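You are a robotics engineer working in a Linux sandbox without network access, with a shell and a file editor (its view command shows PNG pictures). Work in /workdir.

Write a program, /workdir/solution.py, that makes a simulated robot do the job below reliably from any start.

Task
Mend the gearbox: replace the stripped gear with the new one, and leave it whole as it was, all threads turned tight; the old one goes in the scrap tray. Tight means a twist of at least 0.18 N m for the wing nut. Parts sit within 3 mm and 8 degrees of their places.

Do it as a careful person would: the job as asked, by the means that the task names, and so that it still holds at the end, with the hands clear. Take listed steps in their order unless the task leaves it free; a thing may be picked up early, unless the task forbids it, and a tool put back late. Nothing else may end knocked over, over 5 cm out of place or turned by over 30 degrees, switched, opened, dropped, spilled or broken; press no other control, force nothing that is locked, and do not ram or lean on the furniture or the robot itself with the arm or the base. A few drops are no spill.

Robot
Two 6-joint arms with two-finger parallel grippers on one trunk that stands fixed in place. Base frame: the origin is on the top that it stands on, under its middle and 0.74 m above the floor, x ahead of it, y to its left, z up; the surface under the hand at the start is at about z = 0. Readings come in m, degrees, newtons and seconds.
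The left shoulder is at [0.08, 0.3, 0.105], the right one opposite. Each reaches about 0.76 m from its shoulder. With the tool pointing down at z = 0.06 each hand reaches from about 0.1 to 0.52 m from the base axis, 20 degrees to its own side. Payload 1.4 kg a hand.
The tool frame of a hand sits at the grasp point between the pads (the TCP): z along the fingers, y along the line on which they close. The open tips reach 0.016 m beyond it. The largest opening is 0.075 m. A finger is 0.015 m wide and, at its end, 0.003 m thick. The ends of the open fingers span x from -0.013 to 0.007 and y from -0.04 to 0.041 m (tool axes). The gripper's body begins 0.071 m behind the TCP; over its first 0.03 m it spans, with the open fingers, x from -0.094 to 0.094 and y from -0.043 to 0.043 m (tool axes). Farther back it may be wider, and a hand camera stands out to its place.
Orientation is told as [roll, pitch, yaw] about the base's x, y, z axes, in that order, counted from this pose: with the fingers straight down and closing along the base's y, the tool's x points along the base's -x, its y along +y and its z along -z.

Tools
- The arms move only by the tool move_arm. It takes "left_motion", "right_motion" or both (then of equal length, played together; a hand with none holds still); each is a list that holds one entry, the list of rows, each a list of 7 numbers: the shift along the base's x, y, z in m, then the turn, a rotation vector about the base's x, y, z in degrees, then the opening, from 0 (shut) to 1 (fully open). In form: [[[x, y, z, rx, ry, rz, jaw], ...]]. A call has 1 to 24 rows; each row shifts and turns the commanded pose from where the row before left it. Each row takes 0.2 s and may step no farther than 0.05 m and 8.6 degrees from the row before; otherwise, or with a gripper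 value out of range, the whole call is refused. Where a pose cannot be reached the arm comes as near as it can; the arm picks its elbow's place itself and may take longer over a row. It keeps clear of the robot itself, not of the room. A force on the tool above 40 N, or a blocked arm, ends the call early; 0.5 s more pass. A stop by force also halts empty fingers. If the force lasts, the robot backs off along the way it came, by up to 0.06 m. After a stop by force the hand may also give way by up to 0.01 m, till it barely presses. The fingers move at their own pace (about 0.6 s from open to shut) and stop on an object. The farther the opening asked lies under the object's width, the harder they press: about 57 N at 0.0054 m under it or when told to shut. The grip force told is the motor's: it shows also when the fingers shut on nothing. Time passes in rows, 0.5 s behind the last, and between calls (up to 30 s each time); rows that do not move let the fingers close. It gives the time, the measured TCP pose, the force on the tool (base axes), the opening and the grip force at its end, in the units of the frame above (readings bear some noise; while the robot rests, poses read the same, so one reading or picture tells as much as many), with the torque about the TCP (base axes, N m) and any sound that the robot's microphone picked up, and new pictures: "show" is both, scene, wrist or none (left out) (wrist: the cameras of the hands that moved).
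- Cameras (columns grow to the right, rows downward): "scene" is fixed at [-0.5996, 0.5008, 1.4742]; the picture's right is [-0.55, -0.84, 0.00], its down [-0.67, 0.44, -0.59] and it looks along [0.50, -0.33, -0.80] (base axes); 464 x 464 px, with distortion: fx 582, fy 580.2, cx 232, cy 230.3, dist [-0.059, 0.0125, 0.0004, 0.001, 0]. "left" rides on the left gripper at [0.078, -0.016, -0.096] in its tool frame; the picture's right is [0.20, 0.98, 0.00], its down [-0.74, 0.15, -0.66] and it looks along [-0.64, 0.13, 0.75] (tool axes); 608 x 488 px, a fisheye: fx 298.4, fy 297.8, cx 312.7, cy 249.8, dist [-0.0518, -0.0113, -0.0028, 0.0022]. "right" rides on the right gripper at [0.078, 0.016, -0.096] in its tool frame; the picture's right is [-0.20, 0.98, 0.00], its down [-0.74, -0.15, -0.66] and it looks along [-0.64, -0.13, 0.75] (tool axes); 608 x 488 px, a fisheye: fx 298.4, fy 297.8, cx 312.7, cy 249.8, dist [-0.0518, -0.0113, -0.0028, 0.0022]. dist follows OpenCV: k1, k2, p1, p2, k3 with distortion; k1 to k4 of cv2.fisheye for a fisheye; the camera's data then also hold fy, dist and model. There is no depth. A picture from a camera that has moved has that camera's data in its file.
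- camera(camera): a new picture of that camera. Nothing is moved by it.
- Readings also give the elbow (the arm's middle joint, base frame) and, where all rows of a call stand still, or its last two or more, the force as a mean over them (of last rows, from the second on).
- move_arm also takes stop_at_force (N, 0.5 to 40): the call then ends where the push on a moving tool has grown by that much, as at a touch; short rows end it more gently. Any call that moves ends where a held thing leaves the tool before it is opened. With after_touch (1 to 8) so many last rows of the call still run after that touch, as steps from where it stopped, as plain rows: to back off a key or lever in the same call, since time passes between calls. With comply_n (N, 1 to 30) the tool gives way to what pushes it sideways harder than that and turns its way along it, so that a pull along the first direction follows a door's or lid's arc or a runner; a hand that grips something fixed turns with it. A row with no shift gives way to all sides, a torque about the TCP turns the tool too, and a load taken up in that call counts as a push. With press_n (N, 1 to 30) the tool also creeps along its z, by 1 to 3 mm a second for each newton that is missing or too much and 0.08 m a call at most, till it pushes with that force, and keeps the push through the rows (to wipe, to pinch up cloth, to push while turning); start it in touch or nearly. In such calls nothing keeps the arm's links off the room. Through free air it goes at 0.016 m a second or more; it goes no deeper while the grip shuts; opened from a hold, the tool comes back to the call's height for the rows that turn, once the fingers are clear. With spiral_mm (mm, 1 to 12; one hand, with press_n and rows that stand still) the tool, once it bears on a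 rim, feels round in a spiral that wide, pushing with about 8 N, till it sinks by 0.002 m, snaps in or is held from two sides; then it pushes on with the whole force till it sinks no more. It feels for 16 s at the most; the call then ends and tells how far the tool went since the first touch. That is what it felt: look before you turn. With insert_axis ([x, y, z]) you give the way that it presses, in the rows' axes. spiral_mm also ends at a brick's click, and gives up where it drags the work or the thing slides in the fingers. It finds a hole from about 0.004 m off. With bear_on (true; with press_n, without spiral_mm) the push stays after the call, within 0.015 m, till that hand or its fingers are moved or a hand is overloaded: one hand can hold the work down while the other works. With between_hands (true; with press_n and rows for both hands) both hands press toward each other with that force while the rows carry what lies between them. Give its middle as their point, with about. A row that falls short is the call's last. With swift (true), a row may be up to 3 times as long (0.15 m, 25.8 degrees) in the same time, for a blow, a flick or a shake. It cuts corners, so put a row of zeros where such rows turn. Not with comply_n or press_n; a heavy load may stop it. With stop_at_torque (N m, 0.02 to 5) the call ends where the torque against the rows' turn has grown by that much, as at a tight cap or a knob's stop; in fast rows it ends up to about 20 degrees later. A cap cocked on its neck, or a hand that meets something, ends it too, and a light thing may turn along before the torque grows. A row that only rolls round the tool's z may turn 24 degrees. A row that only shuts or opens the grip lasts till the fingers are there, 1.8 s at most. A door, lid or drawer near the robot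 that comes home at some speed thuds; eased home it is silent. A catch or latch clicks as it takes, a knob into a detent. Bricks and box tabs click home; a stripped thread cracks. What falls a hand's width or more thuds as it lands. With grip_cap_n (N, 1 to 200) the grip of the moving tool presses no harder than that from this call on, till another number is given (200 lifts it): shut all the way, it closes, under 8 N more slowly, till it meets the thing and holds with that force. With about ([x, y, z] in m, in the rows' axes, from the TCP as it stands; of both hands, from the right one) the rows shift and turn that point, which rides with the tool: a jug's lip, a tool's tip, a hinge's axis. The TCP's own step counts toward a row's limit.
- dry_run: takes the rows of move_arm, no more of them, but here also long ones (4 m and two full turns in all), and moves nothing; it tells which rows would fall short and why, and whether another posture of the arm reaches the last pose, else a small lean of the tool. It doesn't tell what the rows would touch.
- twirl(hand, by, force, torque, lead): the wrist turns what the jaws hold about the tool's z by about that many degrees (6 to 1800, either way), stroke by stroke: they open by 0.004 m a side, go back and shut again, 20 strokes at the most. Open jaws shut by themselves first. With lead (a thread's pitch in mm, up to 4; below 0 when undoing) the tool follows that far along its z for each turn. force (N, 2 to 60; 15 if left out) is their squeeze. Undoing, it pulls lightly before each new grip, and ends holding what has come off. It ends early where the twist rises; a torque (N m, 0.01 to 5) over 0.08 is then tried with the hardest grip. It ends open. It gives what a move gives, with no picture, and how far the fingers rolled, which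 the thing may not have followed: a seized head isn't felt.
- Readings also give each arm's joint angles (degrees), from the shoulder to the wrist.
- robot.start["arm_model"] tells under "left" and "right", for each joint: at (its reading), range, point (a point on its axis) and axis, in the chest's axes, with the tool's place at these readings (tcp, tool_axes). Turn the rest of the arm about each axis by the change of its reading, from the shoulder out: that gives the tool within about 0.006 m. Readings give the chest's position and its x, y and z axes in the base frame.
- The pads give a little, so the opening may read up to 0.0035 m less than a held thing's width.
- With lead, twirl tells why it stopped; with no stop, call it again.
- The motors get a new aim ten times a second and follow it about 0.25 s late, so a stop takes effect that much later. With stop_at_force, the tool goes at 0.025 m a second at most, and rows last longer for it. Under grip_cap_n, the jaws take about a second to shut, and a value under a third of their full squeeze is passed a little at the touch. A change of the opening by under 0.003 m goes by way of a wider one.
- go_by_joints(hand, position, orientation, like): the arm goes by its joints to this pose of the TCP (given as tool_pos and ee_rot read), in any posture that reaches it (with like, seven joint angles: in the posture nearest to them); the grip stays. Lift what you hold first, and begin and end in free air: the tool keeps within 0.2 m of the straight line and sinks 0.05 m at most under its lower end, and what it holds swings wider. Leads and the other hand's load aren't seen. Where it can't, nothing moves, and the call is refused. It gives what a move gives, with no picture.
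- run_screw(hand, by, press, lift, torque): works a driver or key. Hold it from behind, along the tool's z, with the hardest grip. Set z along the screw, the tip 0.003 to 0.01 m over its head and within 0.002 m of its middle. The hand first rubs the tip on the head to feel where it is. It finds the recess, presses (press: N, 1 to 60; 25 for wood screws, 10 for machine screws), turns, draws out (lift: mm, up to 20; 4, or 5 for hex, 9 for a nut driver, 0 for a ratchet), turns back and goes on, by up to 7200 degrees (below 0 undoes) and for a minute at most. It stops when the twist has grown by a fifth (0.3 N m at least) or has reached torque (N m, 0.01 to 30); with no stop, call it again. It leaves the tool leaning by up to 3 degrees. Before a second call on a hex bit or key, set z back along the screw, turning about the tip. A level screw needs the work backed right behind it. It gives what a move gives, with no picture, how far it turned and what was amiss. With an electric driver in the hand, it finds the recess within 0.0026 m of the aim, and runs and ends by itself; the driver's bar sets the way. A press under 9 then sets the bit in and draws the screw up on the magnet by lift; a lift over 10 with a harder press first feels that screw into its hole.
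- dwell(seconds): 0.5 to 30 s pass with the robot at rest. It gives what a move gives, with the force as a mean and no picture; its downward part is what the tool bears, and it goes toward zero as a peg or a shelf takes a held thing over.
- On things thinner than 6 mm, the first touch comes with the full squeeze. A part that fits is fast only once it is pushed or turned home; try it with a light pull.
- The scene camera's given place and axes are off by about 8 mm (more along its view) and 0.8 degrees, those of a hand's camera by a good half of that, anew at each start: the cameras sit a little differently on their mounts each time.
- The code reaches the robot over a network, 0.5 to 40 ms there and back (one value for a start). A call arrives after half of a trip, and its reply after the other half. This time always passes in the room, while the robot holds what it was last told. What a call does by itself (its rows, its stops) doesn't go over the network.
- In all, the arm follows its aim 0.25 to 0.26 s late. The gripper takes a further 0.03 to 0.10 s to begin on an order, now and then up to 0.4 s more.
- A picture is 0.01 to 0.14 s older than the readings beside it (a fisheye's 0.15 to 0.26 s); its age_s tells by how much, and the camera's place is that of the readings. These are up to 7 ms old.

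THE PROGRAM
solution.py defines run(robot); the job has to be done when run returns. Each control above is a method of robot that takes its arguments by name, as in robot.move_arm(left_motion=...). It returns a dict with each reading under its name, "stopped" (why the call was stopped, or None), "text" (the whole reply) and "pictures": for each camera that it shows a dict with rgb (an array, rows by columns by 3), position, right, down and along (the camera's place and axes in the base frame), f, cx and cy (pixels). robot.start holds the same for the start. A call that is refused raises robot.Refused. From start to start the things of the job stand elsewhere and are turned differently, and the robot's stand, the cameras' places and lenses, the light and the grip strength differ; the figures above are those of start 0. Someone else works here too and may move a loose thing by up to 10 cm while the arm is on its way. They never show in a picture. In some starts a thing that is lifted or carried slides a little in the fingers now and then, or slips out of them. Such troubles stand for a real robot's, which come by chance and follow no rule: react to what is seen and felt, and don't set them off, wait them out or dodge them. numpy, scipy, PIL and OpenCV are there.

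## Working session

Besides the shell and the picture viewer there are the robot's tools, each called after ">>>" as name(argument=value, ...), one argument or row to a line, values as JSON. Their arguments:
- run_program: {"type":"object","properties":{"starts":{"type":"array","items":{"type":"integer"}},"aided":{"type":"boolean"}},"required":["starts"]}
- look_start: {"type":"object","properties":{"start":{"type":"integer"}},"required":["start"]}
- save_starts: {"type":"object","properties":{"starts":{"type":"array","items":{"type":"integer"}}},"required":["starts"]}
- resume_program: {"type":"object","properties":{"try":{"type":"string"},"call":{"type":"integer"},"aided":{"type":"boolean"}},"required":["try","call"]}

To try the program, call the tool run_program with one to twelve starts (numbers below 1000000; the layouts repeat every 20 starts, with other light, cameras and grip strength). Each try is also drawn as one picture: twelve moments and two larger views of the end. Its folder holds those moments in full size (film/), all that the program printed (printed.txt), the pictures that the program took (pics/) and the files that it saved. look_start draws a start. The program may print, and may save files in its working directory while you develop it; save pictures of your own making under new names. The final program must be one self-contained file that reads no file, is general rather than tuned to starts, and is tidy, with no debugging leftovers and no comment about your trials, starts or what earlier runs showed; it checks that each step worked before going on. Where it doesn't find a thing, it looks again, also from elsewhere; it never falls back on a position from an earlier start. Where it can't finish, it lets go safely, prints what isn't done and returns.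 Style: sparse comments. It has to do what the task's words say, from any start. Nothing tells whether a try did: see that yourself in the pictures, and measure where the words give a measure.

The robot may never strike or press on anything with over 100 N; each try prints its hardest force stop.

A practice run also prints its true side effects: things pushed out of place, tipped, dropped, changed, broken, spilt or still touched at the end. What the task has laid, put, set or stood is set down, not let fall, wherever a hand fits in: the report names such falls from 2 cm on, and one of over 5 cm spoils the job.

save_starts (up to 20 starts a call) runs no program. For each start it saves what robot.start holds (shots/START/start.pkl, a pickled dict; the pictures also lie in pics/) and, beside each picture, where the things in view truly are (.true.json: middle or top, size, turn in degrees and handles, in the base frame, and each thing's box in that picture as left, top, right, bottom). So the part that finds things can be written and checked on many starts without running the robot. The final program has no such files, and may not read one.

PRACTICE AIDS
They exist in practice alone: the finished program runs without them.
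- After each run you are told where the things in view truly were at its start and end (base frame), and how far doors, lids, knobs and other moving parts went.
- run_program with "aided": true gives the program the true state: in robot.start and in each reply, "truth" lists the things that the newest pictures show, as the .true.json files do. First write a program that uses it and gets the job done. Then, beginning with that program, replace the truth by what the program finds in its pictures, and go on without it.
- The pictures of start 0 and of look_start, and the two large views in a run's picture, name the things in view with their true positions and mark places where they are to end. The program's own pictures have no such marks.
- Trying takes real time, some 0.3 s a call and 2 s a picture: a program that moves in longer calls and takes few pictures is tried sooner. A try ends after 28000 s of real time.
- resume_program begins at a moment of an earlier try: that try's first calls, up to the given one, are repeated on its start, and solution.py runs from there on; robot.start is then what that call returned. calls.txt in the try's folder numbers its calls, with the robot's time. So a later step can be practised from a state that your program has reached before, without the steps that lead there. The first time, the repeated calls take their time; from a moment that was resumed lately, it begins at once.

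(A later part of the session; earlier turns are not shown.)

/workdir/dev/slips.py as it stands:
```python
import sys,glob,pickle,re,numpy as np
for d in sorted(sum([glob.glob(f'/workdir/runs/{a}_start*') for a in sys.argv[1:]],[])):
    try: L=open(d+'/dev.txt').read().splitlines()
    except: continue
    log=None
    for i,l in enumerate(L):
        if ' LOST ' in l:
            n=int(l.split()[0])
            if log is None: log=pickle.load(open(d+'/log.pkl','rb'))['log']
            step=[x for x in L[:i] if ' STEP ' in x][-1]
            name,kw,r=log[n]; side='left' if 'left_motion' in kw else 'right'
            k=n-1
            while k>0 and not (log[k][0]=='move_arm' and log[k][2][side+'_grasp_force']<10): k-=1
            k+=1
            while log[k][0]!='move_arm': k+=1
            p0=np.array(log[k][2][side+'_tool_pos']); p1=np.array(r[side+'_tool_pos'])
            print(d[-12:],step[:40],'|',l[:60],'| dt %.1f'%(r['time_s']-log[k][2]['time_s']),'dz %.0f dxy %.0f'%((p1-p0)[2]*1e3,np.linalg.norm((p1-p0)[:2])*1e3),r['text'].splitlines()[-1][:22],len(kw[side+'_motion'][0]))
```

>>> run_program(
  starts=[124,125,126,127,128,129,130,131,132,133,134,135],
)

```text
start 124: the program ran to its end; ended at 1076 s after 608 calls; force stops 0; side effects: none; picture: runs/033_start124/film.png
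truly, at the start (base frame, m): new gear middle [0.166, 0.222, 0.018], turned 91.0 degrees; gearbox cover middle [0.31, -0.05, 0.072], turned -90.0 degrees; wing nut middle [0.31, 0.023, 0.073], turned -90.0 degrees; wing nut middle [0.31, -0.123, 0.073], turned -90.0 degrees; spline cap middle [0.31, -0.05, 0.108], turned -90.0 degrees; scrap tray top [0.32, -0.37, 0.004], turned -90.0 degrees; scrap tray middle [0.32, -0.37, 0.015], turned -90.0 degrees; leaflet middle [0.564, -0.121, 0.133], turned -86.0 degrees; parts bin middle [0.665, -0.58, 0.063], turned -88.0 degrees
truly, at the end (base frame, m): gearbox cover middle [0.311, -0.05, 0.072], turned -90.0 degrees; wing nut middle [0.31, 0.023, 0.073], turned 91.0 degrees; wing nut middle [0.31, -0.123, 0.073], turned -93.0 degrees; spline cap middle [0.31, -0.05, 0.108], turned -90.0 degrees; stripped gear middle [0.321, -0.369, 0.022], turned -148.0 degrees; scrap tray top [0.32, -0.37, 0.004], turned -90.0 degrees; scrap tray middle [0.32, -0.37, 0.015], turned -90.0 degrees; leaflet middle [0.564, -0.121, 0.133], turned -86.0 degrees; parts bin middle [0.665, -0.58, 0.063], turned -88.0 degrees
DONE

start 125: the program ran to its end; ended at 1011 s after 552 calls; force stops 0; side effects: none; picture: runs/033_start125/film.png
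truly, at the start (base frame, m): new gear middle [0.248, 0.303, 0.018], turned -165.0 degrees; gearbox cover middle [0.26, 0.1, 0.072], turned -90.0 degrees; wing nut middle [0.26, 0.173, 0.073], turned -90.0 degrees; wing nut middle [0.26, 0.027, 0.073], turned -90.0 degrees; spline cap middle [0.26, 0.1, 0.108], turned -90.0 degrees; scrap tray top [0.27, -0.22, 0.004], turned -90.0 degrees; scrap tray middle [0.27, -0.22, 0.015], turned -90.0 degrees; leaflet middle [0.57, 0.202, 0.133], turned -85.0 degrees; parts bin middle [0.615, -0.43, 0.063], turned -88.0 degrees
truly, at the end (base frame, m): gearbox cover middle [0.261, 0.101, 0.072], turned -90.0 degrees; wing nut middle [0.26, 0.173, 0.073], turned -87.0 degrees; wing nut middle [0.26, 0.027, 0.073], turned -95.0 degrees; spline cap middle [0.26, 0.1, 0.108], turned -90.0 degrees; stripped gear middle [0.275, -0.219, 0.022], turned -132.0 degrees; scrap tray top [0.27, -0.22, 0.004], turned -90.0 degrees; scrap tray middle [0.27, -0.22, 0.015], turned -90.0 degrees; leaflet middle [0.57, 0.202, 0.133], turned -85.0 degrees; parts bin middle [0.615, -0.43, 0.063], turned -88.0 degrees
DONE

start 126: the program ran to its end; ended at 1083 s after 596 calls; force stops 0; side effects: none; picture: runs/033_start126/film.png
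truly, at the start (base frame, m): new gear middle [0.265, 0.279, 0.018], turned -6.0 degrees; gearbox cover middle [0.26, 0.0, 0.072], turned -90.0 degrees; wing nut middle [0.26, 0.073, 0.073], turned -90.0 degrees; wing nut middle [0.26, -0.073, 0.073], turned -90.0 degrees; spline cap middle [0.26, 0.0, 0.108], turned -90.0 degrees; scrap tray top [0.27, -0.32, 0.004], turned -90.0 degrees; scrap tray middle [0.27, -0.32, 0.015], turned -90.0 degrees; leaflet middle [0.554, -0.058, 0.133], turned -87.0 degrees; parts bin middle [0.615, -0.53, 0.063], turned -88.0 degrees
truly, at the end (base frame, m): gearbox cover middle [0.26, 0.001, 0.072], turned -90.0 degrees; wing nut middle [0.26, 0.073, 0.073], turned -93.0 degrees; wing nut middle [0.26, -0.073, 0.073], turned -75.0 degrees; spline cap middle [0.26, 0.0, 0.108], turned -89.0 degrees; stripped gear middle [0.268, -0.32, 0.022], turned -152.0 degrees; scrap tray top [0.27, -0.32, 0.004], turned -90.0 degrees; scrap tray middle [0.27, -0.32, 0.015], turned -90.0 degrees; parts bin middle [0.615, -0.53, 0.063], turned -88.0 degrees; leaflet middle [0.554, -0.058, 0.133], turned -87.0 degrees
DONE

start 127: the program ran to its end; ended at 1028 s after 573 calls; force stops 0; side effects: none; picture: runs/033_start127/film.png
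truly, at the start (base frame, m): new gear middle [0.305, 0.205, 0.018], turned -171.0 degrees; gearbox cover middle [0.31, 0.0, 0.072], turned -90.0 degrees; wing nut middle [0.31, 0.073, 0.073], turned -90.0 degrees; wing nut middle [0.31, -0.073, 0.073], turned -90.0 degrees; spline cap middle [0.31, 0.0, 0.108], turned -90.0 degrees; scrap tray top [0.32, -0.32, 0.004], turned -90.0 degrees; scrap tray middle [0.32, -0.32, 0.015], turned -90.0 degrees; leaflet middle [0.596, -0.135, 0.133], turned -83.0 degrees; parts bin middle [0.665, -0.53, 0.063], turned -88.0 degrees
truly, at the end (base frame, m): gearbox cover middle [0.31, 0.001, 0.072], turned -90.0 degrees; wing nut middle [0.31, 0.073, 0.073], turned -88.0 degrees; wing nut middle [0.31, -0.073, 0.073], turned -98.0 degrees; spline cap middle [0.31, 0.0, 0.108], turned -91.0 degrees; stripped gear middle [0.319, -0.32, 0.022], turned -144.0 degrees; scrap tray top [0.32, -0.32, 0.004], turned -90.0 degrees; scrap tray middle [0.32, -0.32, 0.015], turned -90.0 degrees; leaflet middle [0.596, -0.135, 0.133], turned -83.0 degrees; parts bin middle [0.665, -0.53, 0.063], turned -88.0 degrees
DONE

start 128: the program ran to its end; ended at 992 s after 553 calls; force stops 0; side effects: none; picture: runs/033_start128/film.png
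truly, at the start (base frame, m): new gear middle [0.437, 0.369, 0.018], turned 110.0 degrees; gearbox cover middle [0.36, 0.1, 0.072], turned -90.0 degrees; wing nut middle [0.36, 0.173, 0.073], turned -90.0 degrees; wing nut middle [0.36, 0.027, 0.073], turned -90.0 degrees; spline cap middle [0.36, 0.1, 0.108], turned -90.0 degrees; scrap tray top [0.37, -0.22, 0.004], turned -90.0 degrees; scrap tray middle [0.37, -0.22, 0.015], turned -90.0 degrees; leaflet middle [0.685, 0.073, 0.133], turned -84.0 degrees; parts bin middle [0.715, -0.43, 0.063], turned -88.0 degrees
truly, at the end (base frame, m): gearbox cover middle [0.36, 0.101, 0.072], turned -90.0 degrees; wing nut middle [0.36, 0.173, 0.073], turned -86.0 degrees; wing nut middle [0.36, 0.027, 0.073], turned -89.0 degrees; spline cap middle [0.36, 0.1, 0.108], turned -89.0 degrees; stripped gear middle [0.38, -0.221, 0.022], turned -128.0 degrees; scrap tray top [0.37, -0.22, 0.004], turned -90.0 degrees; scrap tray middle [0.37, -0.22, 0.015], turned -90.0 degrees
DONE

start 129: the program ran to its end; ended at 1035 s after 588 calls; force stops 0; side effects: none; picture: runs/033_start129/film.png
truly, at the start (base frame, m): new gear middle [0.263, 0.416, 0.018], turned 9.0 degrees; gearbox cover middle [0.36, 0.1, 0.072], turned -90.0 degrees; wing nut middle [0.36, 0.173, 0.073], turned -90.0 degrees; wing nut middle [0.36, 0.027, 0.073], turned -90.0 degrees; spline cap middle [0.36, 0.1, 0.108], turned -90.0 degrees; scrap tray top [0.37, -0.22, 0.004], turned -90.0 degrees; scrap tray middle [0.37, -0.22, 0.015], turned -90.0 degrees; parts bin middle [0.715, -0.43, 0.063], turned -88.0 degrees; leaflet middle [0.659, -0.029, 0.133], turned -79.0 degrees
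truly, at the end (base frame, m): gearbox cover middle [0.361, 0.101, 0.072], turned -90.0 degrees; wing nut middle [0.36, 0.173, 0.073], turned -87.0 degrees; wing nut middle [0.36, 0.027, 0.073], turned -87.0 degrees; spline cap middle [0.36, 0.1, 0.108], turned -91.0 degrees; stripped gear middle [0.378, -0.217, 0.022], turned -129.0 degrees; scrap tray top [0.37, -0.22, 0.004], turned -90.0 degrees; scrap tray middle [0.37, -0.22, 0.015], turned -90.0 degrees
DONE

start 130: the program ran to its end; ended at 1054 s after 603 calls; force stops 0; side effects: none; picture: runs/033_start130/film.png
truly, at the start (base frame, m): new gear middle [0.26, 0.182, 0.018], turned 27.0 degrees; gearbox cover middle [0.31, -0.05, 0.072], turned -90.0 degrees; wing nut middle [0.31, 0.023, 0.073], turned -90.0 degrees; wing nut middle [0.31, -0.123, 0.073], turned -90.0 degrees; spline cap middle [0.31, -0.05, 0.108], turned -90.0 degrees; scrap tray top [0.32, -0.37, 0.004], turned -90.0 degrees; scrap tray middle [0.32, -0.37, 0.015], turned -90.0 degrees; leaflet middle [0.631, -0.196, 0.133], turned -102.0 degrees; parts bin middle [0.665, -0.58, 0.063], turned -88.0 degrees
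truly, at the end (base frame, m): gearbox cover middle [0.311, -0.051, 0.072], turned -90.0 degrees; wing nut middle [0.31, 0.023, 0.073], turned -85.0 degrees; wing nut middle [0.31, -0.123, 0.073], turned -93.0 degrees; spline cap middle [0.31, -0.05, 0.108], turned -90.0 degrees; stripped gear middle [0.322, -0.371, 0.022], turned -150.0 degrees; scrap tray top [0.32, -0.37, 0.004], turned -90.0 degrees; scrap tray middle [0.32, -0.37, 0.015], turned -90.0 degrees; leaflet middle [0.631, -0.196, 0.133], turned -102.0 degrees; parts bin middle [0.665, -0.58, 0.063], turned -88.0 degrees
DONE

start 131: the program ran to its end; ended at 1083 s after 587 calls; force stops 0; side effects: none; picture: runs/033_start131/film.png
truly, at the start (base frame, m): new gear middle [0.313, 0.246, 0.018], turned 108.0 degrees; gearbox cover middle [0.31, -0.05, 0.072], turned -90.0 degrees; wing nut middle [0.31, 0.023, 0.073], turned -90.0 degrees; wing nut middle [0.31, -0.123, 0.073], turned -90.0 degrees; spline cap middle [0.31, -0.05, 0.108], turned -90.0 degrees; scrap tray top [0.32, -0.37, 0.004], turned -90.0 degrees; scrap tray middle [0.32, -0.37, 0.015], turned -90.0 degrees; leaflet middle [0.605, -0.002, 0.133], turned -80.0 degrees; parts bin middle [0.665, -0.58, 0.063], turned -88.0 degrees
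truly, at the end (base frame, m): gearbox cover middle [0.311, -0.051, 0.072], turned -90.0 degrees; wing nut middle [0.31, 0.023, 0.073], turned -85.0 degrees; wing nut middle [0.31, -0.123, 0.073], turned -93.0 degrees; spline cap middle [0.31, -0.05, 0.108], turned -90.0 degrees; stripped gear middle [0.321, -0.371, 0.022], turned -148.0 degrees; scrap tray top [0.32, -0.37, 0.004], turned -90.0 degrees; scrap tray middle [0.32, -0.37, 0.015], turned -90.0 degrees
DONE

start 132: the program ran to its end; ended at 1000 s after 546 calls; force stops 0; side effects: none; picture: runs/033_start132/film.png
truly, at the start (base frame, m): new gear middle [0.376, 0.345, 0.018], turned 30.0 degrees; gearbox cover middle [0.31, 0.1, 0.072], turned -90.0 degrees; wing nut middle [0.31, 0.173, 0.073], turned -90.0 degrees; wing nut middle [0.31, 0.027, 0.073], turned -90.0 degrees; spline cap middle [0.31, 0.1, 0.108], turned -90.0 degrees; scrap tray top [0.32, -0.22, 0.004], turned -90.0 degrees; scrap tray middle [0.32, -0.22, 0.015], turned -90.0 degrees; parts bin middle [0.665, -0.43, 0.063], turned -88.0 degrees; leaflet middle [0.563, -0.007, 0.133], turned -96.0 degrees
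truly, at the end (base frame, m): gearbox cover middle [0.311, 0.101, 0.072], turned -90.0 degrees; wing nut middle [0.31, 0.173, 0.073], turned -90.0 degrees; wing nut middle [0.31, 0.027, 0.073], turned 90.0 degrees; spline cap middle [0.31, 0.1, 0.108], turned -89.0 degrees; stripped gear middle [0.322, -0.219, 0.022], turned -131.0 degrees; scrap tray top [0.32, -0.22, 0.004], turned -90.0 degrees; scrap tray middle [0.32, -0.22, 0.015], turned -90.0 degrees; parts bin middle [0.665, -0.43, 0.063], turned -88.0 degrees
DONE

start 133: the program ran to its end; ended at 602 s after 384 calls; force stops 0; side effects: none; picture: runs/033_start133/film.png
truly, at the start (base frame, m): new gear middle [0.364, 0.242, 0.018], turned -126.0 degrees; gearbox cover middle [0.31, 0.0, 0.072], turned -90.0 degrees; wing nut middle [0.31, 0.073, 0.073], turned -90.0 degrees; wing nut middle [0.31, -0.073, 0.073], turned -90.0 degrees; spline cap middle [0.31, 0.0, 0.108], turned -90.0 degrees; scrap tray top [0.32, -0.32, 0.004], turned -90.0 degrees; scrap tray middle [0.32, -0.32, 0.015], turned -90.0 degrees; leaflet middle [0.61, -0.101, 0.133], turned -83.0 degrees; parts bin middle [0.665, -0.53, 0.063], turned -88.0 degrees
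truly, at the end (base frame, m): gearbox cover middle [0.311, 0.0, 0.072], turned -90.0 degrees; wing nut middle [0.235, 0.156, 0.01], turned -67.0 degrees; wing nut middle [0.284, -0.518, 0.01], turned 118.0 degrees; spline cap middle [0.315, 0.15, 0.016], turned -101.0 degrees; stripped gear middle [0.321, -0.318, 0.022], turned -147.0 degrees; scrap tray top [0.32, -0.32, 0.004], turned -90.0 degrees; scrap tray middle [0.32, -0.32, 0.015], turned -90.0 degrees; parts bin middle [0.665, -0.53, 0.063], turned -88.0 degrees; leaflet middle [0.61, -0.101, 0.133], turned -83.0 degrees
FAIL the fingers do not get hold of the second wing nut

start 134: the program ran to its end; ended at 1145 s after 622 calls; force stops 0; side effects: none; picture: runs/033_start134/film.png
truly, at the start (base frame, m): new gear middle [0.271, 0.335, 0.018], turned -62.0 degrees; gearbox cover middle [0.26, 0.1, 0.072], turned -90.0 degrees; wing nut middle [0.26, 0.027, 0.073], turned -90.0 degrees; spline cap middle [0.26, 0.1, 0.108], turned -90.0 degrees; scrap tray top [0.27, -0.22, 0.004], turned -90.0 degrees; scrap tray middle [0.27, -0.22, 0.015], turned -90.0 degrees; parts bin middle [0.615, -0.43, 0.063], turned -88.0 degrees; leaflet middle [0.598, 0.065, 0.133], turned -81.0 degrees
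truly, at the end (base frame, m): gearbox cover middle [0.261, 0.1, 0.072], turned -90.0 degrees; wing nut middle [0.26, 0.173, 0.073], turned -88.0 degrees; wing nut middle [0.26, 0.027, 0.073], turned 86.0 degrees; spline cap middle [0.26, 0.1, 0.108], turned -90.0 degrees; stripped gear middle [0.272, -0.219, 0.022], turned -134.0 degrees; scrap tray top [0.27, -0.22, 0.004], turned -90.0 degrees; scrap tray middle [0.27, -0.22, 0.015], turned -90.0 degrees; parts bin middle [0.615, -0.43, 0.063], turned -88.0 degrees
DONE

start 135: the program ran to its end; ended at 973 s after 538 calls; force stops 0; side effects: none; picture: runs/033_start135/film.png
truly, at the start (base frame, m): new gear middle [0.287, 0.319, 0.018], turned 177.0 degrees; gearbox cover middle [0.36, 0.1, 0.072], turned -90.0 degrees; wing nut middle [0.36, 0.173, 0.073], turned -90.0 degrees; wing nut middle [0.36, 0.027, 0.073], turned -90.0 degrees; spline cap middle [0.36, 0.1, 0.108], turned -90.0 degrees; scrap tray top [0.37, -0.22, 0.004], turned -90.0 degrees; scrap tray middle [0.37, -0.22, 0.015], turned -90.0 degrees; parts bin middle [0.715, -0.43, 0.063], turned -88.0 degrees; leaflet middle [0.684, 0.042, 0.133], turned -78.0 degrees
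truly, at the end (base frame, m): gearbox cover middle [0.36, 0.101, 0.072], turned -90.0 degrees; wing nut middle [0.36, 0.173, 0.073], turned -86.0 degrees; wing nut middle [0.36, 0.027, 0.073], turned -90.0 degrees; spline cap middle [0.36, 0.1, 0.108], turned -90.0 degrees; stripped gear middle [0.378, -0.219, 0.022], turned -125.0 degrees; scrap tray top [0.37, -0.22, 0.004], turned -90.0 degrees; scrap tray middle [0.37, -0.22, 0.015], turned -90.0 degrees
DONE
```

```bash
cd /workdir; cat dev/sm.sh; cat dev/lg.sh; dev/sm.sh 033; python dev/slips.py 033; ls runs/033_start133 | head -50
```

```text
#!/bin/bash
for d in /workdir/runs/$1_*; do echo "== $(basename $d) $(tail -1 $d/dev.txt)"; grep "MISFIT\|FAIL\|LOST\|MISS\|SNAP\|SHORT" $d/dev.txt | grep -v "torque against\|twist" | sed 's/time_s.*stop/stop/' | cut -c1-${W:-170}; done
#!/bin/bash
# lg.sh run [from to] : condensed log
f=/workdir/runs/$1/dev.txt
if [ -z "$2" ]; then grep -v " view \| move \| settle \| fit box\| fit held\|^ \|MARK\|^[0-9]* dip\|UNDO\| RUN \|TIGHT" $f | sed 's/| left_joint.*stops so/| stops so/;s/| right_joint.*stops so/| stops so/' | cut -c1-${W:-170}
else awk -v a=$2 -v b=$3 '$1>=a && $1<=b && $2!="view"' $f | cut -c1-${W:-170}; fi
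== 033_start124 608 real 2477 sim 1075.9
550 SHORT stopped in row 15 (left hand): the torque grew by the amount asked; the commanded pose is now the measured one
600 SNAP [-0.5  0.7 91.3 -0.5  0.2 -0.2] [-2.9, -1.1, -5.6] []
== 033_start125 552 real 2202 sim 1010.7
418 SHORT stopped in row 14 (left hand): the torque grew by the amount asked; the commanded pose is now the measured one
504 SHORT stopped in row 16 (left hand): the torque grew by the amount asked; the commanded pose is now the measured one
544 SNAP [-0.3 -0.9 91.1  1.2  1.3 -0.1] [2.2, -3.4, -3.3] []
== 033_start126 596 real 2338 sim 1083.2
458 SHORT stopped in row 7 (right hand): the torque grew by the amount asked; the commanded pose is now the measured one
545 SHORT stopped in row 13 (left hand): the torque grew by the amount asked; the commanded pose is now the measured one
588 SNAP [-0.8 -0.7 92.5 -0.2  0.   0.3] [-3.9, 3.7, -7.3] []
== 033_start127 573 real 2248 sim 1028.0
432 SHORT stopped in row 5 (right hand): the torque grew by the amount asked; the commanded pose is now the measured one
525 SHORT stopped in row 14 (left hand): the torque grew by the amount asked; the commanded pose is now the measured one
565 SNAP [-0.1 -0.5 92.9  0.   0.1  0.1] [-2.9, 3.6, -4.5] []
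== 033_start128 553 real 2259 sim 992.2
419 SHORT stopped in row 15 (left hand): the torque grew by the amount asked; the commanded pose is now the measured one
503 SHORT stopped in row 18 (left hand): the torque grew by the amount asked; the commanded pose is now the measured one
545 SNAP [-0.6 -0.6 92.6  0.1 -0.2 -0.4] [-4.4, 1.9, -5.5] []
== 033_start129 588 real 2263 sim 1034.6
437 SHORT stopped in row 16 (left hand): the torque grew by the amount asked; the commanded pose is now the measured one
520 SHORT stopped in row 17 (left hand): the torque grew by the amount asked; the commanded pose is now the measured one
580 SNAP [ 0.   0.5 91.5  0.8  1.7  0.2] [-4.8, 1.8, -6.9] []
== 033_start130 603 real 2386 sim 1053.6
428 SHORT stopped in row 24 (right hand): the torque grew by the amount asked; the commanded pose is now the measured one
519 SHORT stopped in row 14 (left hand): the torque grew by the amount asked; the commanded pose is now the measured one
553 SHORT stopped in row 11 (left hand): the torque grew by the amount asked; the commanded pose is now the measured one
595 SNAP [-0.5  0.6 92.4  0.5  0.1 -0.1] [-3.2, -2.8, -5.3] []
== 033_start131 587 real 2368 sim 1083.2
298 SHORT stopped in row 7 (right hand): the held thing left the tool; the commanded pose is now the measured one
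298 LOST bearing [-0.0365 -0.1384  0.0633] lbow: [0.0729, -0.291, 0.369]
444 SHORT stopped in row 3 (right hand): the torque grew by the amount asked; the commanded pose is now the measured one
538 SHORT stopped in row 15 (left hand): the torque grew by the amount asked; the commanded pose is now the measured one
579 SNAP [-0.7  0.5 92.5  0.1 -0.   0.2] [-3.1, -1.1, -6.2] []
== 033_start132 546 real 2207 sim 1000.0
419 SHORT stopped in row 15 (left hand): the torque grew by the amount asked; the commanded pose is now the measured one
497 SHORT stopped in row 18 (left hand): the torque grew by the amount asked; the commanded pose is now the measured one
538 SNAP [-0.6 -0.8 92.4 -0.1  0.1 -0.1] [-0.3, -2.1, -1.5] []
== 033_start133 384 real 1489 sim 601.7
378 FAIL the fingers do not get hold of the second wing nut Traceback (most recent call last):
== 033_start134 622 real 2469 sim 1144.8
109 SHORT stopped in row 23 (left hand): the held thing left the tool; the commanded pose is now the measured one
109 LOST first wing nut [-0.2414  0.4641  0.0684] .072, -0.3079, 0.3689]
133 SHORT stopped in row 15 (left hand): the held thing left the tool; the commanded pose is now the measured one
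133 LOST first wing nut [-0.3094  0.4511  0.0445] _elbow: [0.072, -0.3079, 0.3689]
487 SHORT stopped in row 13 (left hand): the torque grew by the amount asked; the commanded pose is now the measured one
573 SHORT stopped in row 16 (left hand): the torque grew by the amount asked; the commanded pose is now the measured one
614 SNAP [-0.4 -0.3 92.   0.1  0.1  0.1] [-4.1, 3.4, -4.7] []
== 033_start135 538 real 2230 sim 972.6
408 SHORT stopped in row 15 (left hand): the torque grew by the amount asked; the commanded pose is now the measured one
489 SHORT stopped in row 18 (left hand): the torque grew by the amount asked; the commanded pose is now the measured one
530 SNAP [-0.4 -0.8 92.6 -0.1  0.  -0.2] [2.4, -3.5, 1.0] []
033_start131 282 STEP 7 fit the bearing 463.2 | 298 LOST bearing [-0.0365 -0.1384  0.0633] lbow: [0.0729, -0 | dt 2.4 dz 35 dxy 1 stopped in row 7 (righ 7
033_start134 52 STEP 1 take off the first wing nut 78 | 109 LOST first wing nut [-0.2414  0.4641  0.0684] .072, -0.3 | dt 11.5 dz -18 dxy 461 stopped in row 23 (lef 24
033_start134 52 STEP 1 take off the first wing nut 78 | 133 LOST first wing nut [-0.3094  0.4511  0.0445] _elbow: [0 | dt 6.1 dz 23 dxy 226 stopped in row 15 (lef 15
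calls.txt
dev.txt
film
film.png
log.pkl
mark_fail_378.pkl
mark_s0_34.pkl
mark_s1_54.pkl
mark_s2_120.pkl
mark_s3_192.pkl
mark_s4_211.pkl
mark_s5_229.pkl
mark_s6_251.pkl
mark_s7_284.pkl
mark_s8_316.pkl
mark_s9_348.pkl
pics
printed.txt
solution.py
```

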